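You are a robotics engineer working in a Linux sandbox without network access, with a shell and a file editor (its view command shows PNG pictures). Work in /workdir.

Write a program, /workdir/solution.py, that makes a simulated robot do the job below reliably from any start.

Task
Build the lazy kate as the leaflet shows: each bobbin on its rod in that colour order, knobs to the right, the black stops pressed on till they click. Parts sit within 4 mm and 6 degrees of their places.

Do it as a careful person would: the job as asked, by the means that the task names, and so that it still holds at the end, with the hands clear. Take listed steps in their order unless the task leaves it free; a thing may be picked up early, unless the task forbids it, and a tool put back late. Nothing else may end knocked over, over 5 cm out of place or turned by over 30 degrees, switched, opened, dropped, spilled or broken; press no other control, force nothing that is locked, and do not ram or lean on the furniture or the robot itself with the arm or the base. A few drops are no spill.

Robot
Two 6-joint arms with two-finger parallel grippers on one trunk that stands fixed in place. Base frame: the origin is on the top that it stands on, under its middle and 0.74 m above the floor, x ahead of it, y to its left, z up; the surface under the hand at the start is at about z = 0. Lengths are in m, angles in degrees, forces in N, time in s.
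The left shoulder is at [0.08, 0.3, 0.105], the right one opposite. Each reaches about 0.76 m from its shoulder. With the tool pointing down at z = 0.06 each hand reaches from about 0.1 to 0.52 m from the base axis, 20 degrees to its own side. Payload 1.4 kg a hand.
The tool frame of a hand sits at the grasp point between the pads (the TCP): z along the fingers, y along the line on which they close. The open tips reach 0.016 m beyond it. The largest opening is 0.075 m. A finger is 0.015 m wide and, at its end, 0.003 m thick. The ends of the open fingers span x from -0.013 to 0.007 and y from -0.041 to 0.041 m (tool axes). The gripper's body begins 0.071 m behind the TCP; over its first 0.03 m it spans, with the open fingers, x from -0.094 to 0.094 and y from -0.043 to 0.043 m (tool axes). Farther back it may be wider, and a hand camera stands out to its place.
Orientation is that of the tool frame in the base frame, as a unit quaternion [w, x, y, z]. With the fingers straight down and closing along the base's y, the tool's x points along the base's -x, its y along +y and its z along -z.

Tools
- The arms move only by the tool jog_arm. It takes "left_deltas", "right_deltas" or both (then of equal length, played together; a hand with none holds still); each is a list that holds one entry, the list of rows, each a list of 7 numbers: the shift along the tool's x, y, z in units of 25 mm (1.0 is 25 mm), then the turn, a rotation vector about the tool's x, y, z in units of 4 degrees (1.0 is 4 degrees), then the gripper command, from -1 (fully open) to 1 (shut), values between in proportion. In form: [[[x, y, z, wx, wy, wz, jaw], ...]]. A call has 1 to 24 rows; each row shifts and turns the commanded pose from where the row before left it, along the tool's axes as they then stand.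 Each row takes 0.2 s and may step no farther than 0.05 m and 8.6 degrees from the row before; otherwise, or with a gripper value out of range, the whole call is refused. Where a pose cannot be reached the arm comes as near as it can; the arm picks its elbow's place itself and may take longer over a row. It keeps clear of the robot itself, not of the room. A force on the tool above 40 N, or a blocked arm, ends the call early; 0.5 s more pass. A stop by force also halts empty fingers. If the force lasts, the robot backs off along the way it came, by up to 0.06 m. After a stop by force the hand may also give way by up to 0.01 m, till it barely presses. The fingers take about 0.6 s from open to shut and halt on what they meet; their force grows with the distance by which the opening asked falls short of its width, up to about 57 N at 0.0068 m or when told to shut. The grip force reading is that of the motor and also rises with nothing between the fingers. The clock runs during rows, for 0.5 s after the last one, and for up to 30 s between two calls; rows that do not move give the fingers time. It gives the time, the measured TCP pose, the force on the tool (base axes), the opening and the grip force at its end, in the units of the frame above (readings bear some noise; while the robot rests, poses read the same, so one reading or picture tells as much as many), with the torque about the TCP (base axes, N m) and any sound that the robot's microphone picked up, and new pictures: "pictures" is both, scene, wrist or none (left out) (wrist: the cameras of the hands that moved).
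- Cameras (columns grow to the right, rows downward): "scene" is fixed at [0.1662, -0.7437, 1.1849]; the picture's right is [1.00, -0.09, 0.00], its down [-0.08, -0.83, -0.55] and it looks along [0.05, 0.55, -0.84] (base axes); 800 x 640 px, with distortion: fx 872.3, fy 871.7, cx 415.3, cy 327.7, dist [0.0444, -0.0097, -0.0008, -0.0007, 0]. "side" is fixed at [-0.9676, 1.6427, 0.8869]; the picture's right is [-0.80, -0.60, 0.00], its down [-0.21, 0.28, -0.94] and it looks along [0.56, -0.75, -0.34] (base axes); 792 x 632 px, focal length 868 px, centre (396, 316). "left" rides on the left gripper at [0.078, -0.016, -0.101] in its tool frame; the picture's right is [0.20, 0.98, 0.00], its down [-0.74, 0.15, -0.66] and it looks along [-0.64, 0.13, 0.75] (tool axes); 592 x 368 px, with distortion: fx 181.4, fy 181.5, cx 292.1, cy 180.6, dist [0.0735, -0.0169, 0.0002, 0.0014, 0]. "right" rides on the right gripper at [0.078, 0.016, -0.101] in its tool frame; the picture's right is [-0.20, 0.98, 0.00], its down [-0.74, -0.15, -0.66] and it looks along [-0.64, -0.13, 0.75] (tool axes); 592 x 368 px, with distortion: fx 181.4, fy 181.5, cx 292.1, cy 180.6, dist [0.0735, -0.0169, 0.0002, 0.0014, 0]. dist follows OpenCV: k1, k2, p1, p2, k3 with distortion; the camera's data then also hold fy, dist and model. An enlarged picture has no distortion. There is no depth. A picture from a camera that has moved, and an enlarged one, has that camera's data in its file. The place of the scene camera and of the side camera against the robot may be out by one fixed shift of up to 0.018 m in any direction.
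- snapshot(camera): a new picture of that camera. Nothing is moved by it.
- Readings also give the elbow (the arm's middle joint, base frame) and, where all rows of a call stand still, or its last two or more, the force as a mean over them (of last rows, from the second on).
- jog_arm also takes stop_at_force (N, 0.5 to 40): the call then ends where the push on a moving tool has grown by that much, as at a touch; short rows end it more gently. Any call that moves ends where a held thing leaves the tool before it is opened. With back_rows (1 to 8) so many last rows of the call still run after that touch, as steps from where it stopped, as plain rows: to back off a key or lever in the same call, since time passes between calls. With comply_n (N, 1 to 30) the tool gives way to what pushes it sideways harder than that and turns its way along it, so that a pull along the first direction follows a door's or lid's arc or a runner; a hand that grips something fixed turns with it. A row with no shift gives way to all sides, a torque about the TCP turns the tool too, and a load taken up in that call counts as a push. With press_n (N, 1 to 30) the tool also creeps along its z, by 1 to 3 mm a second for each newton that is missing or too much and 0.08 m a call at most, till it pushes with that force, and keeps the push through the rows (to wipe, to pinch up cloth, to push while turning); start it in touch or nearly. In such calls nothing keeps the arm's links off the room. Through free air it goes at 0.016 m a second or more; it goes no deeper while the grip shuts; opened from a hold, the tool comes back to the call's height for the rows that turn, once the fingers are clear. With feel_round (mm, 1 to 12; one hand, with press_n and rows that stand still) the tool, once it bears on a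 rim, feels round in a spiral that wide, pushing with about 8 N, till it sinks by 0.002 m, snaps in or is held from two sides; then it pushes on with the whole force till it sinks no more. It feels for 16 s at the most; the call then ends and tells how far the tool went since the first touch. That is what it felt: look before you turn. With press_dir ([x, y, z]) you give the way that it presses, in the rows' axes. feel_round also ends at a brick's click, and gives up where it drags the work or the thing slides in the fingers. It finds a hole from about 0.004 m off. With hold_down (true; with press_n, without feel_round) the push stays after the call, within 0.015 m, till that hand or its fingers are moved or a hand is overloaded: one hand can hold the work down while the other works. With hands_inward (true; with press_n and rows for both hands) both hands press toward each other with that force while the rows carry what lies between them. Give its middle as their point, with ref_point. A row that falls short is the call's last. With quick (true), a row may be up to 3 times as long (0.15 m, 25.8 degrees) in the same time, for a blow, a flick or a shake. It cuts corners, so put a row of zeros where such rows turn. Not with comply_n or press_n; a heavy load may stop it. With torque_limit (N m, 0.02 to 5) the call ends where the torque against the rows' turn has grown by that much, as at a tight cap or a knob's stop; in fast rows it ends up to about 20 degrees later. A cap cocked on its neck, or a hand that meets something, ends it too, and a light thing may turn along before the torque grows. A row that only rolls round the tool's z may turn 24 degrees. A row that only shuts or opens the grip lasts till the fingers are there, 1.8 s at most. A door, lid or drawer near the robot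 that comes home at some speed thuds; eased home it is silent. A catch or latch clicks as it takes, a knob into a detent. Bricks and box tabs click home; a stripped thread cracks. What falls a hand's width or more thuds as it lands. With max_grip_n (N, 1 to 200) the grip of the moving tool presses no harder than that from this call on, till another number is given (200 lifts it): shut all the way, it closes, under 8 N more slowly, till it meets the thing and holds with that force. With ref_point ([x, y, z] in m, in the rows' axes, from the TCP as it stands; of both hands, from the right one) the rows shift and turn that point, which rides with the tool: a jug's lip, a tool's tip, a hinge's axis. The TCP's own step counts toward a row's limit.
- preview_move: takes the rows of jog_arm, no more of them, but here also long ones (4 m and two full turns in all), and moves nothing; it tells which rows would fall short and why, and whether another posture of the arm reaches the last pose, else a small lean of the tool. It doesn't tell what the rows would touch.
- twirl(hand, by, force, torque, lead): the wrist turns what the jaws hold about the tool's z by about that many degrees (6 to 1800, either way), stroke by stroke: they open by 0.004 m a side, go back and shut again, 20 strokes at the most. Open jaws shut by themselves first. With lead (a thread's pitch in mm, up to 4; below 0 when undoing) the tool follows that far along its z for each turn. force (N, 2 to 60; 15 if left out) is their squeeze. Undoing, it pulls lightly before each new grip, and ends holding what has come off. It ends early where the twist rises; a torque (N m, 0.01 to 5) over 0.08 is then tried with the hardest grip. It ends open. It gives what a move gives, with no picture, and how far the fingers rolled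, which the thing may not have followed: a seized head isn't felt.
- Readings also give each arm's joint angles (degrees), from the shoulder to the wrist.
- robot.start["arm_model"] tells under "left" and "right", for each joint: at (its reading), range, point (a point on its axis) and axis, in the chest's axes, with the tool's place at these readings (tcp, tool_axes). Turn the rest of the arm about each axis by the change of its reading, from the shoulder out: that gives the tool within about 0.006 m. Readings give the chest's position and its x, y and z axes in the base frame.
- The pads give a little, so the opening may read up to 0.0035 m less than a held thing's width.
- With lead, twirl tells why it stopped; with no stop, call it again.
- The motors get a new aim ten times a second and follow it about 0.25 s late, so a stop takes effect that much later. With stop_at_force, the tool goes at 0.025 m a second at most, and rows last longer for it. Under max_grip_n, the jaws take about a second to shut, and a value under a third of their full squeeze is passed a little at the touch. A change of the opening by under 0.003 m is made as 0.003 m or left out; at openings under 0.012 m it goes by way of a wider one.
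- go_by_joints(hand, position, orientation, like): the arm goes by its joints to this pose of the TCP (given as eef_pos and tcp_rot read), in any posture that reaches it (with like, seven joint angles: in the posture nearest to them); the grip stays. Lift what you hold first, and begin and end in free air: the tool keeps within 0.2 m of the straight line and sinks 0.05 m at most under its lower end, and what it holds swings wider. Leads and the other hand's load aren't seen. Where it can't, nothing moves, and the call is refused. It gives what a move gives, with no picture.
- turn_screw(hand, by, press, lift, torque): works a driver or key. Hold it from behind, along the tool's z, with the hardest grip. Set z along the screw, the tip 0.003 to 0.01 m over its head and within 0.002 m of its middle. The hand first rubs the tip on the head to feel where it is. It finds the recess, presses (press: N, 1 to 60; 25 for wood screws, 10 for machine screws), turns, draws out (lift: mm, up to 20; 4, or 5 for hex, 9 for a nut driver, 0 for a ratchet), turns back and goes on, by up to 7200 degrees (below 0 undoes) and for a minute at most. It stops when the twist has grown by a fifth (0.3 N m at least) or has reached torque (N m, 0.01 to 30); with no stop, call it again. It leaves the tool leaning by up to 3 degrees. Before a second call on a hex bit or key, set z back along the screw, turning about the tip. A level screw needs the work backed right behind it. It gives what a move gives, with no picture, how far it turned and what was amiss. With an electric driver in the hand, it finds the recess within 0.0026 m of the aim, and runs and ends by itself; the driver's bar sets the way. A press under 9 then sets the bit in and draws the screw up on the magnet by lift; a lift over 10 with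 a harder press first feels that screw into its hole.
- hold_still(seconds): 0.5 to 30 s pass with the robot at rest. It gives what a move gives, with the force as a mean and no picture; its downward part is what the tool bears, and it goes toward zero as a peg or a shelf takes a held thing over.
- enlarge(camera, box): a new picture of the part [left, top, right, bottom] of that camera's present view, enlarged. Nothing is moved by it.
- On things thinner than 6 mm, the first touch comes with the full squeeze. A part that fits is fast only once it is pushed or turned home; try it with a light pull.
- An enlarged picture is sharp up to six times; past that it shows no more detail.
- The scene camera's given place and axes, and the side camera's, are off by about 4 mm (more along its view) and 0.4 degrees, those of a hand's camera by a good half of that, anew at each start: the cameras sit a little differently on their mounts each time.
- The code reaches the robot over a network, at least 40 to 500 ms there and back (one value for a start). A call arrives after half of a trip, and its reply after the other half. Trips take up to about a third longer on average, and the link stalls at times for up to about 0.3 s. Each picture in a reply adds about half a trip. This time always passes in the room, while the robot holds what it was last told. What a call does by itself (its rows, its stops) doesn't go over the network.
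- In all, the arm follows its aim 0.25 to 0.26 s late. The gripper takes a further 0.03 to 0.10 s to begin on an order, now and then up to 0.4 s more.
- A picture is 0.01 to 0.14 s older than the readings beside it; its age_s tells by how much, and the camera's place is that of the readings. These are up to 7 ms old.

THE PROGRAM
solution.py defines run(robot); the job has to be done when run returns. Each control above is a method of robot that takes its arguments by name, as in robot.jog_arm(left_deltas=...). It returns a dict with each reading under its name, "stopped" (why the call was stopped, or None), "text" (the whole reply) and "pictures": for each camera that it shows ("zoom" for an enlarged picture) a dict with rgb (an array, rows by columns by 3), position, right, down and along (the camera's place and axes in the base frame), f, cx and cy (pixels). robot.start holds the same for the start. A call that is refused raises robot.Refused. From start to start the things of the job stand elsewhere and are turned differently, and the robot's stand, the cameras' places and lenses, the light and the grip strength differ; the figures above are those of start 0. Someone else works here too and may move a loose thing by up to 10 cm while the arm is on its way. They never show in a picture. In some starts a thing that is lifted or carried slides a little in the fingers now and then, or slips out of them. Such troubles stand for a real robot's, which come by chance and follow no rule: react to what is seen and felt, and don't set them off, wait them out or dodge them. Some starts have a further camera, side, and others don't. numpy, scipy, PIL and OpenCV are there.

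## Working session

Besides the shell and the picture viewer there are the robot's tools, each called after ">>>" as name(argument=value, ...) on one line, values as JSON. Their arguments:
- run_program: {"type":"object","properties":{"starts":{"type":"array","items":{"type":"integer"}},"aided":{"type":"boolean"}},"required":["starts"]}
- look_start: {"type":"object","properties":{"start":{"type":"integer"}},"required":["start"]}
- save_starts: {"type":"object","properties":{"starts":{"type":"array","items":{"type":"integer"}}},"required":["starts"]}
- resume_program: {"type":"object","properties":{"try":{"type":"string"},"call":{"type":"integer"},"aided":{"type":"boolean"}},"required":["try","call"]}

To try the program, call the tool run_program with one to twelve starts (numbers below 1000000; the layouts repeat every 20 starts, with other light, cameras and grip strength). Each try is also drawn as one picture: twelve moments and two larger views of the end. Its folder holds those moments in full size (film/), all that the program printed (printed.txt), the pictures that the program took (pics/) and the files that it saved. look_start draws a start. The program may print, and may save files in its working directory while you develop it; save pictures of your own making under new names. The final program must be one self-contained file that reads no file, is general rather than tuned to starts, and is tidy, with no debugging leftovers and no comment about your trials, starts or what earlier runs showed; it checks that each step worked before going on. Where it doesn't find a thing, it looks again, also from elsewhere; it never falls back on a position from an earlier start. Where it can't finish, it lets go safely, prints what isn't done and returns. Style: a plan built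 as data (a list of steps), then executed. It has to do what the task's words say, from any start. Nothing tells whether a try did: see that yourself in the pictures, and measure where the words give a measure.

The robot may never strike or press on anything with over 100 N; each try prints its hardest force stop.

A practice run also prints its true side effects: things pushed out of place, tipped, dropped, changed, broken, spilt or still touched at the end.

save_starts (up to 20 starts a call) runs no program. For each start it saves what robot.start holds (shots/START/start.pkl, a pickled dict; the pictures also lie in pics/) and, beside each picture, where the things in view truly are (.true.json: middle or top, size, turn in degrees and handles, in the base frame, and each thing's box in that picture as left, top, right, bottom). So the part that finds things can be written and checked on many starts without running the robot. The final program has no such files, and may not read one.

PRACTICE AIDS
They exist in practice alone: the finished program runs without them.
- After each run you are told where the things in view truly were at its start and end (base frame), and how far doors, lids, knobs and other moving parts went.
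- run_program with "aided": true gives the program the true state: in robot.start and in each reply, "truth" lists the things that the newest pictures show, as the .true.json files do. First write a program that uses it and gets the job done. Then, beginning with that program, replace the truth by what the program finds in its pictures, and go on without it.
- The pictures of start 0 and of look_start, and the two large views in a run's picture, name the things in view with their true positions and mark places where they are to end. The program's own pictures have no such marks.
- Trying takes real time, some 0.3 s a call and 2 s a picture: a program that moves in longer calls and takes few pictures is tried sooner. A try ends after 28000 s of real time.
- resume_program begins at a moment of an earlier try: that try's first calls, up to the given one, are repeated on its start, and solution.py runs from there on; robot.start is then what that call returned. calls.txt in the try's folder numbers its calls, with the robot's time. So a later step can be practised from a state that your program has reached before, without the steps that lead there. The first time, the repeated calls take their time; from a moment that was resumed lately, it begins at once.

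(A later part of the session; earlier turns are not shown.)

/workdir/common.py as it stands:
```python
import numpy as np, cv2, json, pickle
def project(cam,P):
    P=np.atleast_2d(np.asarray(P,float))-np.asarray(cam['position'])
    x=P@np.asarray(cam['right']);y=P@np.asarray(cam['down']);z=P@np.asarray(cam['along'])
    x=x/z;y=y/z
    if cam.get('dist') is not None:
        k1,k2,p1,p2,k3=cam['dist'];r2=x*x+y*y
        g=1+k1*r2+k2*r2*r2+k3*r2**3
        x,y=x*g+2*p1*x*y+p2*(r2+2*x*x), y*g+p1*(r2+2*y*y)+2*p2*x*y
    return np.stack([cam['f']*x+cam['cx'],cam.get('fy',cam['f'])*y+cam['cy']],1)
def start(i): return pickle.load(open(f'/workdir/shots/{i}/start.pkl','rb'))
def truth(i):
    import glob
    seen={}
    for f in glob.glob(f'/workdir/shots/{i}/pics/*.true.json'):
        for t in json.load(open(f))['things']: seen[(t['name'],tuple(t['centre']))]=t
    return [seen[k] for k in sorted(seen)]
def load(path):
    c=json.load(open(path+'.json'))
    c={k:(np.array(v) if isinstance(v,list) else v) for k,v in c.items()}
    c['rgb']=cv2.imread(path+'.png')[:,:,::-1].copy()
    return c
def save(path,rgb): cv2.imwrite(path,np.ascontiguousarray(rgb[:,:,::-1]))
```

```bash
cd /workdir && cat src/i_job.py
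```

```text
# ---------------------------------------------------------------- the steps

class Job(Handler):
    def find_kit(self):
        """Find the tray in a picture, then learn from close looks at the base how the hands truly lie."""
        guides = [self.tray, self.base] + [part for part in self.parts.values() if part.kind is BOBBIN]
        unknown = self.world.memento()
        for view in chain([self.lenses[self.scene]], map(self.picture, self.lookouts(self.tray.T[:3, 3]))):
            for _, T in self.world.search(view, guides, 180, 5, (-8, -4, 0, 4, 8), 1):
                self.world.put(self.tray, None, T, spread((6, 6, 0.3), (0.05, 0.05, 2)))
            for part in self.parts.values():
                self.world.loosen(part, spread((0.7, 0.7, 0.15), (0.05, 0.05, 0.3)))
            support = self.world.fit([view], self.things)
            log("kit", view.camera.name, [support.counts[g] for g in guides])
            if support.share(self.tray) > 0.7:
                break
            self.world.restore(unknown)
        else:
            raise Setback("the kit isn't to be seen")
        self.look((self.left.camera,), (self.right.camera,))
        for hand in (self.right, self.left):
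            hand.asked_opening = 30
            self.park(hand.other)
            self.travel(hand, self.choose(hand, [self.base.T @ shift(0, hand.side * 20, 75) @ aim(0, 0, lean)
                                                 for lean in (0, 10, 20, 30)]))
            self.look((hand.camera,), (hand.other.camera,))
            self.world.loosen(hand.camera, spread(2, 0))
            if not self.world.fit([self.picture(hand.camera, hand.T[:3, 3], 1.8)], [hand]).share(hand) > 0.6:
                raise Setback(f"the {hand.name} camera doesn't show its fingers")

    def stand_board(self, board):
        """Dip one corner into the slot, draw it to the slot's wall and end, then swing the board down."""
        def tipped(x, y, depth, pitch, roll):
            return shift(x - 100, y, 12 - depth - 31) @ turn(Y, -pitch) @ turn(X, roll) @ shift(100, 0, 31)

        def shots():
            slot = self.around(SLOT_X, slot_y, 38, (220, 0, 75))
            return (left.camera, slot, 1.7), (right.camera, slot, 2.5)

        def look_again():
            self.world.loosen(board, spread(0.5, 1))
            self.stir_base(1)
            self.look(*shots())

        left, right = self.hands
        self.fetch(left, board, [tipped(4, -2, -30, 7, -5), np.eye(4)])
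        corner = inv(board.placing) @ shift(-100, 0, -31)
        slot_y = board.seat[1, 3] / MM
        self.watch_from(right, [shift(20, slot_y - away, 95) @ aim(yaw, lean, 15) for away in (180, 205, 230)
                                for yaw, lean in ((50, 15), (35, 10), (20, 0))],
                        self.around(SLOT_X, slot_y - 9, 30, (200, 0, 30)), self.holding(board))
        self.travel(left, self.holding(board, tipped(4, -2, -20, 7, -5)))
        self.stir_base(0.5)
        self.look((left.camera,), (right.camera,))
        for sweep in (2, 3.5, 5):
            hover = tipped(4, -sweep, -5, 7, -5)
            self.move({left: [self.holding(board, hover)]}, 5)
            self.line_up(board, hover, shots, corner)
            self.nudge(left, [self.holding(board, tipped(*station)) for station in (
                (4, -sweep, 3, 7, -5), (4, sweep + 1, 4, 7, -5), (4, sweep / 2, 6, 7, -2), (4, 0, 8, 6, 0))], 1.5)
            look_again()
            log("dipped", BASE_TOP - (inv(self.base.T) @ board.T @ corner)[2, 3] / MM, board.miss())
            if (inv(self.base.T) @ board.T @ corner)[2, 3] / MM < BASE_TOP - 2.5:
                break
        else:
            raise Setback(f"the {board.name} didn't find its slot")
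        for newtons in (2, 4.5, 7):
            pull, point = -newtons * self.base.T[:3, 0], (board.T @ corner)[:3, 3]
            self.move({left: [left.pushing(self.holding(board, tipped(0, 0, depth, pitch, 0)), share * pull, point)
                              for depth, pitch, share in ((8, 5.5, 1), (8, 0, 1), (15, 0, 0.3))]}, 1.5)
            self.bear_down(board, 12)
            log("swung", newtons, board.miss())
            if board.miss()[2] < 3:
                break
        look_again()
        self.check(board)
        self.release(left, spread(0.3, 0.7))
        self.look(*shots())
        self.check(board)

    def from_right(self):
        """The right hand's shot of the right board."""
        return self.right.camera, self.on_base((-90, -57, 90), (115, -57, 10)), 2.5

    def from_left(self, rod):
        """The left hand's shot of the place where a rod comes out of the left board."""
        return self.left.camera, self.around(rod.seat[0, 3] / MM, 60, 40, (100, 0, 60)), 3

    def start_rod(self, rod):
        """Put the rod's tip into its hole in the right board, aiming high: the wrist dips when the tip meets the rim."""
        def shots():
            return (left.camera, [rod.T[:3, 3], *self.on_base((x, 30, 60))], 2.5), self.from_right()

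        left, right = self.hands
        x = rod.seat[0, 3] / MM
        if right.held is not rod and rod.lodged():
            self.grasp(right, rod, [drawn(-75), np.eye(4)])
        if right.held is rod and rod.tip()[1] > -65 and abs(rod.tip()[2]) < 40:
            self.move({right: [shift(*(-self.base.T[:3, 1] * (rod.tip()[1] + 72))) @ right.T]}, 4)
        if left.held:
            self.put_back(left)
        self.fetch(right, rod, [drawn(-75), np.eye(4)])
        self.watch_from(left, [shift(x - 10, -10, 105) @ aim(yaw, 0, lean)
                               for yaw, lean in ((-20, 25), (-20, 35), (-35, 30), (-20, 15))],
                        self.around(x, -75, 66, (20, 40, 0)), self.holding(rod, drawn(-47)))
        self.travel(right, self.holding(rod, drawn(-75)))
        self.look((left.camera,), (right.camera,))
        for aside, above in ((0, 1.8), (0, 3.8), (1.5, 2), (-1.5, 2), (0, 0)):
            offset = shift(aside, 0, above)
            self.move({right: [self.holding(rod, offset @ drawn(-61.5))]}, 5)
            self.line_up(rod, offset @ drawn(-61.5), shots, shift(y=ROD_TIP))
            self.nudge(right, [self.holding(rod, offset @ drawn(-49)), self.holding(rod, shift(z=0.5) @ drawn(-48))], 2.5)
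            self.stir_base(0.5)
            self.world.loosen(rod, spread(0.2, 0.3))
            self.look(*shots())
            log("started", rod.tip(), rod.miss(), self.support.counts[rod])
            if rod.lodged():
                return
        raise Setback(f"the {rod.name} didn't enter the right board")

    def thread_bobbin(self, bobbin, rod):
        """Hold the bobbin between the boards, push the rod into it and leave it hanging there."""
        def shots():
            return (left.camera, bobbin.corners(25), 2), self.from_right(), (self.scene, bobbin.corners(40), 6)

        left, right = self.hands
        if left.held is not bobbin and bobbin.lodged() and rod.lodged() and rod.tip()[1] > -25:
            return
        if right.held is not rod or not rod.lodged() or rod.askew():
            self.start_rod(rod)
        if rod.tip()[1] > -46:
            self.move({right: [self.holding(rod, drawn(-49))]}, 3)
            self.settle(right, self.holding(rod, drawn(-49)), 1.5, 1.5)
        self.fetch(left, bobbin, [shift(z=55), np.eye(4)])
        if not bobbin.lodged():
            self.travel(left, self.holding(bobbin, shift(z=55)))
            self.line_up(bobbin, shift(z=52), shots, mm=1.1, degrees=0.8)
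            for aside in (0, -3, 3):
                self.nudge(left, [self.holding(bobbin, shift(0, aside, height)) for height in (52, 36)], 4)
                log("between", aside, bobbin.miss())
                if bobbin.miss()[2] < 41:
                    break
                self.move({left: [self.holding(bobbin, shift(0, aside, 54))]}, 5)
            else:
                raise Setback(f"the {bobbin.name} didn't go between the boards")
            self.nudge(left, [self.holding(bobbin, shift(y=aside))], 6)
        self.line_up(bobbin, np.eye(4), shots, mm=1.3, degrees=0.9)
        last = next((y for y in range(30, -15, -5) if self.clearance(right, self.holding(rod, drawn(y)), self.things) > 12), -15)
        for depth in (-25, last):
            if rod.lodged():
                self.move({right: [self.holding(rod, drawn(depth))]}, 4)
            if rod.tip()[1] < depth - 8:
                raise Setback(f"the {rod.name} didn't enter the {bobbin.name}")
        self.stir_base(0.5)
        self.world.loosen(rod, spread(0.3, 0.5))
        self.look(*shots())
        log("threaded", depth, rod.tip(), rod.miss(), bobbin.miss(), self.support.counts[rod])
        if not rod.lodged() or rod.tip()[1] < depth - 10:
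            raise Setback(f"the {rod.name} didn't enter the {bobbin.name}")
        self.check(bobbin)
        self.release(left, spread(1, 1))

    def push_home(self, bobbin, rod):
        """Steer the rod's tip, which the bobbin hides, through the left board till the knob is home."""
        def shots():
            axis = level(rod.T)
            along = apply(inv(axis), self.on_base((0, 1.5, ROD_Z))[0])[1] / MM
            self.world.put(bobbin, rod, inv(rod.T) @ axis @ shift(0, along, -1.2), spread((0.3, 1.5, 0.15), (0.15, 0, 0.3)))
            camera, points, zoom = self.from_left(rod)
            return (camera, [*points, *self.on_base((x, -57, 70))], zoom), self.from_right()

        def look_again():
            self.stir_base(1)
            self.world.loosen(rod, spread(0.3, 0.5))
            self.look(*shots())

        left, right = self.hands
        x = rod.seat[0, 3] / MM
        if right.held is rod and rod.askew():
            self.release(right, spread(1, 2))
        if right.held is not rod:
            self.grasp(right, rod, [np.eye(4)])
        self.watch_from(left, [shift(x, 125, 85) @ aim(-90, -lean, roll) for lean, roll in ((35, 0), (35, 15), (25, 0), (35, -15))],
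                        self.around(x, 60, ROD_Z, (16, 0, 16)), self.holding(rod))
        for aside, above in ((0, 0.4), (0, 2), (1.5, 0.4), (-1.5, 0.4), (0, -1)):
            if rod.tip()[1] > 53:
                break
            self.move({right: [self.holding(rod, drawn(39, aside, above))]}, 4)
            self.world.loosen(rod, spread(0.3, 0.7))
            self.line_up(rod, drawn(39, aside, above), shots, shift(y=ROD_TIP), 1.1, 1)
            self.nudge(right, [self.holding(rod, drawn(58, aside, above))], 2.5)
            look_again()
            log("second hole", rod.tip(), self.support.counts[rod])
        if rod.tip()[1] <= 53:
            raise Setback(f"the {rod.name} didn't enter the left board")
        self.move({right: [self.holding(rod, shift(y=4))]}, 3)
        look_again()
        self.check(rod, bobbin)
        self.move({right: [right.T]})
        self.release(right, spread(0.5, 0.7))
        self.world.hand_over(bobbin, self.base)

    def press_stop(self, stop, rod):
        """Hold the rod by its knob and press the stop onto its tip till it clicks."""
        def shots():
            return [self.from_left(rod)]

        left, right = self.hands
        if not stop.clicked:
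            if right.held is not rod:
                self.grasp(right, rod, [np.eye(4)])
                self.stir_base(1)
            if left.held is not stop and stop.lodged():
                self.grasp(left, stop, [np.eye(4)])
            if not stop.lodged():
                self.fetch(left, stop, [shift(y=35), np.eye(4)])
                self.travel(left, self.holding(stop, shift(y=35)))
                self.look((left.camera,), *shots())
                self.move({left: [self.holding(stop, shift(y=18))]}, 5)
                self.line_up(stop, shift(y=18), shots)
            self.nudge(left, [self.holding(stop, shift(y=2))], 2)
            self.world.loosen(stop, spread(0.3, 0.7))
            self.stir_base(1)
            self.look(*shots())
            log("on tip", stop.miss(), rod.miss(), self.support.counts[stop])
            if stop.miss()[1] - rod.miss()[1] < 10:
                self.squeeze(stop, rod)
        if not stop.clicked:
            self.move({left: [self.holding(stop, shift(y=30))]}, 4)
            raise Setback(f"the {stop.name} didn't click")
        for hand in self.hands:
            if hand.held:
                self.release(hand, spread(0.7, 0.7))
        self.stir_base(1.5)
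        self.look(*shots(), (right.camera, rod.corners(20), 3))
        self.check(stop, rod)

    def squeeze(self, stop, rod):
        """Push the stop and the rod against each other, harder and harder till the click, and ease off."""
        places = {self.left: self.holding(stop, shift(y=2)), self.right: self.holding(rod)}
        for newtons in range(8, 29, 4):
            paths = {hand: [hand.pushing(places[hand], sign * newtons * self.base.T[:3, 1], hand.held.T[:3, 3])] * 2
                     for hand, sign in zip(self.hands, (-1, 1))}
            if stop.clicked or not self.move(paths, 6):
                break
        self.move({self.left: [self.holding(stop)], self.right: [self.holding(rod)]}, 10)

    def plant_post(self, post):
        """Lower the post into its hole, lifting and aiming anew where it meets the rim."""
        def shots():
            return [(hand.camera, self.around(POST_X, 0, 40, (50, 50, 80)), 4) for hand in self.hands]

        left, right = self.hands
        rim = BASE_TOP - POST_FLOOR
        self.fetch(left, post, [shift(z=rim + 18), np.eye(4)])
        self.watch_from(right, [shift(x, -225, 75) @ aim(yaw, 25, lean)
                                for lean in (0, 15) for x, yaw in ((-110, 80), (-100, 60), (-90, 45))],
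                        self.around(POST_X, -8, 25, (20, 0, 26)), self.holding(post))
        self.travel(left, self.holding(post, shift(z=rim + 18)))
        self.look((left.camera,), (right.camera,))
        for x, y in ((0, 0), (0, 0), (0, 1), (0, -1), (1, 0), (-1, 0)):
            self.move({left: [self.holding(post, shift(x, y, rim + 4))]}, 5)
            self.world.loosen(post, spread(0.5, 0.7))
            self.line_up(post, shift(x, y, rim + 2.5), shots, mm=0.7)
            self.nudge(left, [self.holding(post, shift(x, y, rim - 7))], 1.5)
            log("dipped", post.miss())
            if post.miss()[2] < rim - 3.5:
                break
        else:
            raise Setback("the post didn't find its hole")
        self.move({left: [self.holding(post, shift(z=-1))]}, 2)
        self.bear_down(post, 8)
        self.stir_base(1)
        self.world.loosen(post, spread(1, 1))
        self.look(*shots())
        self.check(post)
        self.release(left, spread(0.5, 1))
        self.look(*shots())
        self.check(post)

    def stand_clear(self):
        """Take the hands off to the sides, from where they see the whole kate."""
        for hand in self.hands:
            self.watch_from(hand, [shift(-30, hand.side * 205, 110) @ aim(-hand.side * yaw, -hand.side * 15, lean)
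                                   for yaw in (70, 50, 30) for lean in (0, 15, 25)],
                            self.around(-10, hand.side * 35, 55, (200, 70, 20)), hand.other.T)

    def look_over(self):
        """With the hands clear, see that every part is still in its seat."""
        self.stand_clear()
        self.stir_base(1)
        self.look(*((hand.camera, self.around(0, 0, 40, (250, 170, 100)), 3) for hand in self.hands))
        self.check(*self.parts.values())

    def carry_out(self, step):
        """Try a step till it works; gives what stood in its way if it never does."""
        for _ in range(ATTEMPTS):
            try:
                self.recover()
                step.action(self, *(self.parts[name] for name in step.parts))
                return None
            except self.troubles as setback:
                trouble = setback
                log("SETBACK", step.label, setback)
                print(f"{step.label}: {setback}")
        return trouble

    def give_up(self):
        self.let_go()
        with suppress(*self.troubles):
            self.stand_clear()


# ---------------------------------------------------------------- the plan

ATTEMPTS = 5
Step = namedtuple("Step", "label action parts")
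PLAN = [
    Step("find the kit", Job.find_kit, []),
    Step("stand the right board in its slot", Job.stand_board, ["right board"]),
    Step("stand the left board in its slot", Job.stand_board, ["left board"]),
    Step("start the far rod", Job.start_rod, ["far rod"]),
    Step("thread the teal bobbin", Job.thread_bobbin, ["teal bobbin", "far rod"]),
    Step("push the far rod home", Job.push_home, ["teal bobbin", "far rod"]),
    Step("start the middle rod", Job.start_rod, ["middle rod"]),
    Step("thread the yellow bobbin", Job.thread_bobbin, ["yellow bobbin", "middle rod"]),
    Step("push the middle rod home", Job.push_home, ["yellow bobbin", "middle rod"]),
    Step("start the near rod", Job.start_rod, ["near rod"]),
    Step("thread the red bobbin", Job.thread_bobbin, ["red bobbin", "near rod"]),
    Step("push the near rod home", Job.push_home, ["red bobbin", "near rod"]),
    Step("press the far stop on", Job.press_stop, ["far stop", "far rod"]),
    Step("press the middle stop on", Job.press_stop, ["middle stop", "middle rod"]),
    Step("press the near stop on", Job.press_stop, ["near stop", "near rod"]),
    Step("plant the guide post", Job.plant_post, ["post"]),
    Step("look the kate over", Job.look_over, []),
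]


def run(robot):
    job = Job(robot)
    for number, step in enumerate(PLAN):
        if job.carry_out(step):
            job.give_up()
            print("Not done: " + "; ".join(left.label for left in PLAN[number:]) + ".")
            return
    print("The lazy kate is built.")
```

```bash
cd /workdir && for s in 122 123 125 126 129 130; do echo == $s; grep -E "MISCHIEF|LOST|sought|WAY|approach|set down|SETBACK" runs/020_start$s/log.txt | cut -c1-190; done
```

```text
== 122
approach right board [(94, 112), (162, 183)] [0.4 0.7]
MISCHIEF drop right board 24 [331.3 -45.1  90.6] 0.92
SETBACK stand the right board in its slot dropped
LOST right board [318.7 -43.  106.6] False
sought right board [333.1 -49.7  55.1] [333.6 -47.9  46.8] [1.0, -0.0, -0.0] 1.0 0.649325626204239
approach right board [(65, 86), (109, 139)] [0.9 1. ]
approach left board [(82, 99), (137, 159)] [0.3 0.7]
MISCHIEF drop left board 97 [341.2  80.  149.6] 0.77
SETBACK stand the left board in its slot dropped
LOST left board [329.7  80.9 164.8] False
sought left board [367.8  83.7  28.3] [367.5  84.3  29.1] [1.0, -0.0, -0.0] -0.55 0.8462664714494875
SETBACK stand the left board in its slot the left board lies where the fingers can't get at it
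SETBACK stand the left board in its slot the left board lies where the fingers can't get at it
SETBACK stand the left board in its slot the left board lies where the fingers can't get at it
SETBACK stand the left board in its slot the left board lies where the fingers can't get at it
== 123
approach right board [(99, 115), (160, 183)] [0.9 0.5]
MISCHIEF drop right board 23 [334.5 149.8 148.9] 0.4
SETBACK stand the right board in its slot dropped
LOST right board [323.8 150.8 165.4] False
sought right board [336.7 205.3  37.2] [336.8 204.9  36.6] [-0.99, 0.14, -0.0] 0.86 0.6915204678362573
approach right board [(82, 112), (132, 185)] [0.6 0.2]
approach left board [(70, 88), (116, 141)] [0.4 0.2]
MISCHIEF drop left board 99 [321.7 159.3 142.2] 0.56
SETBACK stand the left board in its slot dropped
LOST left board [313.2 159.5 159.7] False
sought left board [293.  225.6  81.1] [304.3 233.4  88.6] [-0.82, -0.1, -0.57] 0.82 0.664796633941094
approach left board [(95, 116), (166, 189)] [0.5 0.3]
== 125
approach right board [(96, 115), (162, 184)] [1.5 0.6]
MISCHIEF drop right board 23 [371.5 197.5 146.7] 0.41
SETBACK stand the right board in its slot dropped
LOST right board [360.6 198.4 164.4] False
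sought right board [400.  252.7  35.3] [399.5 252.6  36.8] [0.99, -0.12, -0.0] 0.87 0.8231197771587744
approach right board [(90, 106), (160, 183)] [0.6 0.2]
approach left board [(99, 116), (161, 185)] [0.3 0.4]
MISCHIEF drop left board 95 [340.9 330.2 148.4] 0.29
SETBACK stand the left board in its slot dropped
LOST left board [332.6 330.8 164.9] False
sought left board [320.5 380.8  38.2] [320.2 380.6  38.3] [-1.0, -0.0, 0.0] 1.0 0.8601108033240997
approach left board [(80, 90), (116, 142)] [0.7 0.4]
== 126
approach right board [(91, 113), (165, 183)] [1.  0.7]
MISCHIEF drop right board 23 [310.1 -48.9 134.6] 0.75
SETBACK stand the right board in its slot dropped
LOST right board [296.8 -47.  149.8] False
sought right board [340.4  44.2  25. ] [341.8  43.8  25. ] [-1.0, 0.0, 0.0] 0.41 0.6743849493487699
SETBACK stand the right board in its slot the right board lies where the fingers can't get at it
SETBACK stand the right board in its slot the right board lies where the fingers can't get at it
SETBACK stand the right board in its slot the right board lies where the fingers can't get at it
SETBACK stand the right board in its slot the right board lies where the fingers can't get at it
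== 129
approach right board [(97, 114), (167, 182)] [1.2 0.8]
MISCHIEF drop right board 23 [370.2 265.2 149.8] 0.44
SETBACK stand the right board in its slot dropped
LOST right board [360.8 264.9 167.1] False
sought right board [361.8 348.1  29.8] [361.8 348.8  30.8] [1.0, -0.05, -0.0] 0.61 0.8078175895765473
approach right board [(71, 113), (120, 186)] [8.9 2.4]
approach left board [(99, 115), (157, 185)] [0.3 0.5]
MISCHIEF drop left board 94 [344.3 417.4 150.6] 0.27
SETBACK stand the left board in its slot dropped
LOST left board [335.9 418.3 169.2] False
sought left board [322.2 474.6  38.2] [322.2 475.1  38.4] [1.0, 0.0, -0.0] -1.0 0.8061797752808989
WAY [('left', 2, 12), ('right', 19, 12)] [12.  21.9 16.  90.  -0.   0. ]
approach left board [(108, 123), (160, 180)] [1.  0.6]
approach left board [(86, 103), (142, 177)] [1.  0.2]
set down left board [-1.8  1.7  0.3  0.   0.1 -0.2] 1.8770787112218772
WAY [('left', 3, 12), ('right', 24, 12)] [ -30. -125.   21.    0.    0.    0.]
approach left board [(66, 91), (98, 143)] [5.6 0.5]
approach left board [(91, 109), (140, 169)] [1.7 0.5]
set down left board [  -1.8   -0.2   -1.2    0.2    0.3 -179.8] -1.093265474624197
approach left board [(84, 95), (135, 152)] [1.9 0.6]
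SETBACK stand the left board in its slot the right hand can't reach its goal
SETBACK stand the left board in its slot the right hand can't reach its goal
SETBACK stand the left board in its slot the right hand can't reach its goal
SETBACK stand the left board in its slot the right hand can't reach its goal
set down left board [-1.6 -1.3 -0.3 -0.1 -0.2 -0.2] -0.3120560266131403
== 130
approach right board [(93, 115), (154, 184)] [0.8 0.6]
MISCHIEF drop right board 22 [390.2 138.9 160.8] 0.42
SETBACK stand the right board in its slot dropped
LOST right board [379.2 139.8 178.4] False
sought right board [429.5 183.   36.6] [428.8 182.5  36.5] [1.0, 0.01, -0.0] 0.86 0.7741935483870968
SETBACK stand the right board in its slot the right board lies where the fingers can't get at it
SETBACK stand the right board in its slot the right board lies where the fingers can't get at it
SETBACK stand the right board in its slot the right board lies where the fingers can't get at it
SETBACK stand the right board in its slot the right board lies where the fingers can't get at it
```

```bash
cd /workdir && cat off.py t17.py t19.py t20.py hook.py; ls runs/020_start122 runs/020_start122/* | head -60
```

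```text
"""offline: a Job at a checkpoint, with the pictures of given calls"""
import sys,pickle,json,glob,os,types,numpy as np,cv2,time
exec(''.join(open(f).read() for f in sorted(glob.glob('/workdir/src/*.py'))))
np.set_printoptions(precision=1,suppress=True,linewidth=200)
log=print
def tw(T): return pose_twist(T)/spread(1,1)
def load_picture(path):
    p=json.load(open(path[:-4]+'.json')); p['rgb']=cv2.imread(path)[:,:,::-1].copy(); return p
def pic_of(run,call):
    calls=[l.split() for l in open(f'runs/{run}/calls.txt')]
    k=[int(c[0]) for c in calls if c[3] in('snapshot','enlarge')].index(call)
    return load_picture([f for f in sorted(glob.glob(f'runs/{run}/pics/*.png')) if '/000_' not in f][k])
def job_at(run,n,call=None,file='state'):
    R=types.SimpleNamespace(start=pickle.load(open(f'runs/{run}/start.pkl','rb')),Refused=KeyError); j=Job(R); N=j.world.nodes; ALL=N
    st=pickle.load(open(f'runs/{run}/{file}_{n:03d}.pkl','rb')); rec=pickle.load(open(f'runs/{run}/rec.pkl','rb'))
    if not any(x[0]=='mast' for x in st['nodes']): N=[x for x in N if x.name!='mast']
    for node,(name,m,p) in zip(N,st['nodes']): node.parent=None if p is None else N[p]; node.restore(m)
    for h,(c,o,held,mount) in zip(j.hands,st['hands']):
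        h.command,h.asked_opening,h.held,h.mount=c,o,None if held is None else N[held],mount
        r=[r for r in rec if r['side']==h.name and r['n']<=(call or n)][-1]
        h.reading,h.joints=r['reading'],r['joints']; h.width=(st.get("widths") or [h.held.kind.holds[0].width if h.held else 0]*2)[j.hands.index(h)]; h.opening=h.width-2 if h.held else o; h.shape=gripper_shape(h.opening)
        h.twists=np.c_[h.chain(h.joints+h.errors[:6])[1],np.eye(6)]; h.restore(h.errors); h.links.shape=link_shape(h.chain(h.joints)[2])
    for k,p in st['placing'].items(): j.parts[k].placing,j.parts[k].grasp,j.parts[k].lay=p
    j.world.cov=st['cov']; return j
def feed(j,run,calls):
    it=iter(calls)
    def f(camera,**kw):
        p=pic_of(run,next(it)); return dict(pictures={camera:p,'zoom':p})
    j.robot.snapshot=j.robot.enlarge=f
def overlay(j,path):
    ims=[]
    for v in j.views:
        m=Marks(j.world,v,j.things,4,2); im=v.rgb.copy()
        uv,_=m.linearise(j.world); off,odds=m.candidates(uv,3); ok=((np.abs(off)<1)&(odds>0)).any(1)
        for p,o in zip(np.round(uv).astype(int),ok):
            if 0<=p[0]<im.shape[1] and 0<=p[1]<im.shape[0]: im[p[1],p[0]]=(0,255,0) if o else (255,0,255)
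        ims.append(im[:368,:592])
    return np.hstack(ims)
from off import *
import common
def fresh(i):
    R=types.SimpleNamespace(start=common.start(i),Refused=KeyError); j=Job(R)
    b=[t for t in common.truth(i) if t['name']=='lazy kate base'][0]
    j.tray.local=pose([b['centre'][0],b['centre'][1],0])@turn(Z,b.get('yaw',0) if abs(b.get('yaw',0))<20 else 0)
    return j
ST={'board':[shift(4,-2,30),np.eye(4)],'rod':[drawn(-75),np.eye(4)],'bobbin':[shift(z=55),np.eye(4)],'stop':[shift(y=35),np.eye(4)],'post':[shift(z=34),np.eye(4)]}
ORDER=['right board','left board','far rod','teal bobbin','middle rod','yellow bobbin','near rod','red bobbin','far stop','middle stop','near stop','post']
def seat(j,n): p=j.parts[n]; p.parent=j.base; p.local=p.seat
if __name__=='__main__':
  for i in range(int(sys.argv[1]),int(sys.argv[2])):
    j=fresh(i); o=f'{i} {j.tray.T[:2,3]/MM} '
    for n in ORDER:
        p=j.parts[n]; h=j.right if 'rod' in n else j.left; st=ST[n.split()[-1]]
        pl=j.plan_grasp(h,p,st,p.T,-200); o+=f' {n[:1]}{n.split()[-1][:3]}:g{p.kind.holds.index(pl[0].hold)},{pl[0].rating:.0f}' if pl else f' {n}:NONE'
        seat(j,n)
    print(o,flush=True)
from t17 import *
def lie(j,n,x,y,z,yaw,att):
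    p=j.parts[n]; p.local=inv(j.tray.T)@j.base.T@p.resting(np.array([x,y,z])*MM,turn(Z,yaw)@att); return p
CASES={
 'b1':('left board',(0,330,1,10,turn(X,90))),
 'b2':('left board',(0,330,1,10,turn(X,-90))),
 'b3':('right board',(0,0,10,20,turn(X,90))),
 'b4':('right board',(0,0,10,20,turn(X,-90))),
 'b5':('right board',(0,0,10,5,turn(X,180))),
 'b6':('left board',(0,165,44,70,turn(X,90))),
 'b7':('left board',(0,97,-10,0,turn(X,-35))),
 'b8':('left board',(0,97,-10,0,turn(X,145))),
 'p1':('post',(0,105,-10,0,turn(Y,90))),
 'p2':('post',(-40,165,-10,90,turn(Y,90))),
 'p3':('post',(-60,-150,-10,240,turn(Y,90))),
 'p4':('post',(0,232,-10,170,turn(Y,90))),
 'p5':('post',(-170,50,-18,250,turn(Y,90))),
 's1':('far stop',(0,232,-10,0,turn(X,89))),
 's2':('far stop',(0,232,-10,0,turn(X,-89))),
 's3':('far stop',(0,232,-10,170,SAME)),
 's4':('far stop',(0,110,-10,90,SAME)),
 's5':('far stop',(-45,110,-10,0,turn(X,-89))),
 'o1':('teal bobbin',(0,230,-10,0,turn(X,89))),
 'o2':('teal bobbin',(0,-150,-10,90,SAME)),
 'o3':('teal bobbin',(30,0,10,0,turn(X,89))),
 'o4':('teal bobbin',(10,110,-10,0,turn(X,89))),
 'r1':('far rod',(0,-160,-10,90,SAME)),
 'r2':('far rod',(0,-160,-10,180,SAME)),
 'r3':('far rod',(0,-160,-10,-60,SAME)),
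}
for i in map(int,sys.argv[1].split(',')):
  for key,(n,a) in CASES.items():
    if len(sys.argv)>2 and not any(key.startswith(k) for k in sys.argv[2:]): continue
    j=fresh(i)
    for m in ORDER[:ORDER.index(n)]: seat(j,m)
    p=lie(j,n,*a); h=j.right if 'rod' in n else j.left; st=ST[n.split()[-1]]
    if 'stop' in n or 'bobbin' in n: j.right.held=j.parts['far rod']
    print(i,key,n,end=' ',flush=True)
    for k in range(3):
        t=time.time(); pl=j.plan_grasp(h,p,st,p.T,SNUG)
        if pl: print('direct',p.kind.holds.index(pl[0].hold),round(pl[0].rating),f'{time.time()-t:.0f}s'); break
        try: takes,rest=j.plan_move(h,p,st)
        except Unreachable as e: print('   NONE',f'{time.time()-t:.0f}s'); break
        print([(x.hand.name,p.kind.odd_holds.index(x.hold),round(x.rating)) for x in takes],tw(inv(j.base.T)@rest),f'{time.time()-t:.0f}s',end=' ',flush=True); p.local=inv(j.tray.T)@rest
from t17 import *
def lie(j,n,x,y,z,yaw,att):
    p=j.parts[n]; p.local=inv(j.tray.T)@j.base.T@p.resting(np.array([x,y,z])*MM,turn(Z,yaw)@att); return p
def why(j,h,p,T,w):
    P=apply(T,gripper_shape(w).skin)
    return f'sl{h.slack(T):.0f}',[(x.name[:6],round(d)) for x in j.world.nodes if x.shape is not None and x not in [p,*j.arms] for d in [x.shape.distance(P,x.T,0.004)/MM] if d<2.5]
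if __name__=='__main__':
  for i in (0,1):
    j=fresh(i); n='post'
    for m in ORDER[:ORDER.index(n)]: seat(j,m)
    h=j.left; p=j.parts[n]
    for spin in range(165,330,15):
        g=shift(z=42)@turn(Z,spin)@turn(X,90)@tip_grasp(4,90,-35)
        print(i,spin,'seat',*why(j,h,p,j.base.T@p.seat@g,26),*why(j,h,p,j.base.T@p.seat@shift(z=34)@g,26))
    for yaw in range(0,360,45):
        lie(j,n,0,165,-10,yaw,turn(Y,90)); o=[]
        for ya,lean in ((90,-35),(90,0),(-90,0)):
            g=shift(z=42)@turn(Z,270)@turn(X,90)@tip_grasp(4,ya,lean); o+=why(j,h,p,p.T@g,26)
        print(i,'pick',yaw,*o)


# ================================================================ development only
import pickle as _pk, time as _time, os as _os, sys as _sys, types as _types, glob as _glob
np.set_printoptions(precision=1, suppress=True, linewidth=220)
_S = dict(n=0, t=0, t0=_time.time(), fit=0)
def log(*a): _flush(None); print(*a, file=open("log.txt", "a"))
def tw(T): return pose_twist(T) / spread(1, 1)
_TRUTH = {}
def _watch(r):
    """Aided runs: keep the truth, and note loose things that are seen at a new place."""
    j = _S.get("job")
    if r.get("truth"): _TRUTH[_S["n"]] = r["truth"]
    for t in r.get("truth") or []:
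        c = np.array(t.get("centre", t.get("top", (0, 0, 0))), float)
        if j is None or not any(w in t["name"] for w in ("bobbin", "side board", "stop", "post", "kate base")): continue
        mine = [p for p in j.parts.values() if p.name.split()[-1] == t["name"].split()[-1]]
        d = min(np.linalg.norm(p.corners().mean(0) - c) for p in mine); seen = _S.setdefault("seen", [])
        if d > 0.02 and not any(n == t["name"] and np.linalg.norm(c - o) < 0.01 for n, o in seen):
            seen.append((t["name"], c)); log("TRUTH", _S["n"], round(d / MM), t["name"], c / MM, t.get("turn"))
class _Proxy:
    def __init__(s, r): s._r = r; s.start = r.start; s.Refused = r.Refused
    def __getattr__(s, k):
        f = getattr(s._r, k)
        def g(**kw):
            _S["n"] += 1
            r = f(**kw)
            if k in ("snapshot", "enlarge"): _watch(r)
            return r
        return g
_call = Rig.call
_REC = []
def _flush(self):
    if "pending" not in _S: return
    n, kw, r, rows = _S.pop("pending")
    o = f"#{n} t={r['time']} " + " ".join(f"{k}={v}" for k, v in kw.items() if "deltas" not in k) + (f" STOP[{r['stopped'][:150]}]" if r["stopped"] else "")
    for h, T, reading, joints, force, opening in rows:
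        d = np.r_[(reading[:3, 3] - h.command[:3, 3]) / MM, rotvec(reading[:3, :3] @ h.command[:3, :3].T) / DEG]
        o += f" | {h.name[0]}{len(kw.get(h.name + '_deltas', [[]])[0])} at {T[:3, 3] / MM} off {d} F {force} w {opening:.1f}"
        _REC.append(dict(n=n, side=h.name, command=h.command, reading=reading, joints=joints, force=force, torque=r[h.name + "_torque"]))
    skip = ("time", "left_", "right_", "chest", "stopped", "left joints", "right joints")
    print(o, *["<" + l[:420] + ">" for l in r["text"].split("\n") if l and not l.startswith(skip)], file=open("log.txt", "a"))
def _logged(self, tool, **kw):
    _flush(self)
    r = _call(self, tool, **kw); _S["t"] = r["time"]; _S["job"] = self
    _S["pending"] = (_S["n"], kw, r, [(h, h.T, h.reading, h.joints, h.force, h.opening) for h in self.hands if h.name + "_deltas" in kw or kw.get("hand") == h.name])
    return r
Rig.call = _logged
_fit = World.fit
def _drawn(self, views, things):
    t = _time.process_time(); sup = _fit(self, views, things); _S["fit"] += 1; t = _time.process_time() - t
    _os.makedirs("fit", exist_ok=True)
    if things[0].name == "ghost": return sup
    for k, (m, _, _) in enumerate(self.sights if sup.counts else []):
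        im = m.view.rgb.copy(); uv, _ = m.linearise(self); off, odds = m.candidates(uv, 3); ok = ((np.abs(off) < 1) & (odds > 0)).any(1)
        for p, o in zip(np.round(uv).astype(int), ok):
            if 0 <= p[0] < im.shape[1] and 0 <= p[1] < im.shape[0]: im[p[1], p[0]] = (0, 255, 0) if o else (255, 0, 255)
        cv2.imwrite(f"fit/{_S['n']:03d}_{k}{m.view.camera.name}{'' if len(things) > 1 else '_r'}.png", im[:, :, ::-1])
    log(f"#{_S['n']} fit {t:.1f}s surprise {self.surprise:.1f} " + " ".join(f"{''.join(w[:3] for w in n.name.split())}:" + ",".join(f"{a}/{b}" for a, b in c if b) for n, c in sup.counts.items() if sum(b for _, b in c) > 15 and (sup.share(n) < 0.7 or n.parent is not None and n.parent.name != 'tray' or n.name == 'base')))
    return sup
World.fit = _drawn
_look = Handler.look
def _kept(self, *shots, **kw):
    _os.makedirs("looks", exist_ok=True); _pk.dump(dict(_state(self, ""), cameras=[s[0].name for s in shots]), open(f"looks/look_{_S['n'] + len(shots):03d}.pkl", "wb"))
    _look(self, *shots, **kw)
Handler.look = _kept
def _state(job, tag):
    return dict(clicked={k: p.clicked for k, p in job.parts.items()}, n=_S["n"], t=_S["t"], cov=job.world.cov, placing={k: (p.placing, p.grasp, p.lay) for k, p in job.parts.items()}, nodes=[(n.name, n.memento(), None if n.parent is None else job.world.nodes.index(n.parent)) for n in job.world.nodes],
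                 hands=[(h.command, h.asked_opening, None if h.held is None else job.world.nodes.index(h.held), h.mount) for h in job.hands], tag=tag, widths=[h.width for h in job.hands],
                 extra={k: v for k, v in vars(job).items() if k in ("clicked", "hands_ready")})
def checkpoint(job, tag=""):
    _flush(None); _pk.dump(_REC, open("rec.pkl", "wb")); _pk.dump(_TRUTH, open("truth.pkl", "wb"))
    _pk.dump(_state(job, tag), open(f"state_{_S['n']:03d}.pkl", "wb")); log(f"=== checkpoint {_S['n']} {tag} t={_S['t']} real={_time.time() - _S['t0']:.0f}")
def revive(robot):
    """A Job as it was at the call from which this try resumes."""
    run, n = open("/workdir/resume.txt").read().split()
    state = _pk.load(open(f"/workdir/runs/{run}/state_{int(n):03d}.pkl", "rb"))
    now = robot.start; robot.start = _pk.load(open(f"/workdir/runs/{run}/start.pkl", "rb")); _pk.dump(robot.start, open("start.pkl", "wb"))
    job = Job(robot); N = job.world.nodes
    for h in job.hands: h.read(now if "left_eef_pos" in now else robot.hold_still(seconds=0.5)); h.links.shape = link_shape(h.chain(h.joints)[2])
    for node, (name, m, p) in zip(N, state["nodes"]): node.parent = None if p is None else N[p]; node.restore(m)
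    for h, (c, o, held, mount) in zip(job.hands, state["hands"]): h.command, h.asked_opening, h.held, h.mount = c, o, None if held is None else N[held], mount
    for h, w in zip(job.hands, state.get("widths") or [h.held.kind.holds[0].width if h.held else 0 for h in job.hands]): h.width = w
    for k, p in state.get("placing", {}).items(): job.parts[k].placing, job.parts[k].grasp, job.parts[k].lay = p
    for k, c in state.get("clicked", {}).items(): job.parts[k].clicked = c
    job.world.cov = state["cov"]; vars(job).update(state["extra"]); _S["n"] = state["n"]
    return job, state["tag"]
def begin(robot):
    robot = _Proxy(robot)
    if robot.start.get("time", 1) > 0.5 or "arm_model" not in robot.start: return revive(robot)
    _pk.dump({k: v for k, v in robot.start.items()}, open("start.pkl", "wb"))
    return Job(robot), None
runs/020_start122/calls.txt
runs/020_start122/film.png
runs/020_start122/log.txt
runs/020_start122/printed.txt
runs/020_start122/rec.pkl
runs/020_start122/solution.py
runs/020_start122/start.pkl
runs/020_start122/state_012.pkl
runs/020_start122/state_085.pkl
runs/020_start122/state_123.pkl
runs/020_start122/truth.pkl

runs/020_start122:
calls.txt
film
film.png
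fit
log.txt
looks
pics
printed.txt
rec.pkl
solution.py
start.pkl
state_012.pkl
state_085.pkl
state_123.pkl
truth.pkl

runs/020_start122/film:
00_0s.png
01_22s.png
02_36s.png
03_55s.png
04_78s.png
05_106s.png
06_112s.png
07_154s.png
08_186s.png
09_228s.png
10_252s.png
11_301s.png

runs/020_start122/fit:
000_0scene.png
002_0left.png
002_1right.png
006_0right.png
006_1left.png
007_0right_r.png
011_0left.png
011_1right.png
012_0left_r.png
015_0left.png
015_1left.png
021_0left.png
021_1scene.png
030_0right.png
033_0right.png
036_0right.png
```

```bash
cd /workdir && cat dev.py | head -30; python3 - <<'E'
import cv2,glob,numpy as np
ims=[]
for s in (122,126,130,129):
    f=sorted(glob.glob(f'runs/020_start{s}/pics/*zoom*.png'))
    print(s,len(f),f[-3:])
    ims.append(cv2.resize(cv2.imread(f[-3 if s!=129 else -2]),(592,368)))
cv2.imwrite('view/s.png',np.vstack([np.hstack(ims[:2]),np.hstack(ims[2:])]))
E
```

```text
import glob,pickle,json,time,sys
def source(names): return ''.join(open(glob.glob(f'/workdir/src/{n}_*.py')[0]).read() for n in names)
def draw(g,world,view,things,scale=1,spacing=4):
    import cv2,numpy as np
    m=g['Marks'](world,view,things,spacing,2); im=cv2.resize(view.rgb,None,fx=scale,fy=scale,interpolation=cv2.INTER_CUBIC).copy()
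    if len(m):
        uv,_=m.linearise(world); off,odds=m.candidates(uv,3); ok=((np.abs(off)<1)&(odds>0)).any(1)
        for p,o in zip(uv,ok):
            q=np.round((p+0.5)*scale-0.5).astype(int); im[q[1],q[0]]=(0,255,0) if o else (255,0,255)
            if scale>1: im[q[1]:q[1]+2,q[0]:q[0]+2]=im[q[1],q[0]]
    return im
def tile(ims,cols,out='/workdir/view/s.png'):
    import cv2,numpy as np
    H=max(a.shape[0] for a in ims);W=max(a.shape[1] for a in ims)
    S=np.zeros((H*((len(ims)+cols-1)//cols),W*cols,3),np.uint8)
    for i,a in enumerate(ims): S[i//cols*H:i//cols*H+a.shape[0],i%cols*W:i%cols*W+a.shape[1]]=a
    cv2.imwrite(out,S[:,:,::-1])
122 35 ['runs/020_start122/pics/142_zoom.png', 'runs/020_start122/pics/145_zoom.png', 'runs/020_start122/pics/147_zoom.png']
126 14 ['runs/020_start126/pics/062_zoom.png', 'runs/020_start126/pics/064_zoom.png', 'runs/020_start126/pics/065_zoom.png']
130 13 ['runs/020_start130/pics/056_zoom.png', 'runs/020_start130/pics/060_zoom.png', 'runs/020_start130/pics/062_zoom.png']
129 50 ['runs/020_start129/pics/230_zoom.png', 'runs/020_start129/pics/236_zoom.png', 'runs/020_start129/pics/237_zoom.png']
```

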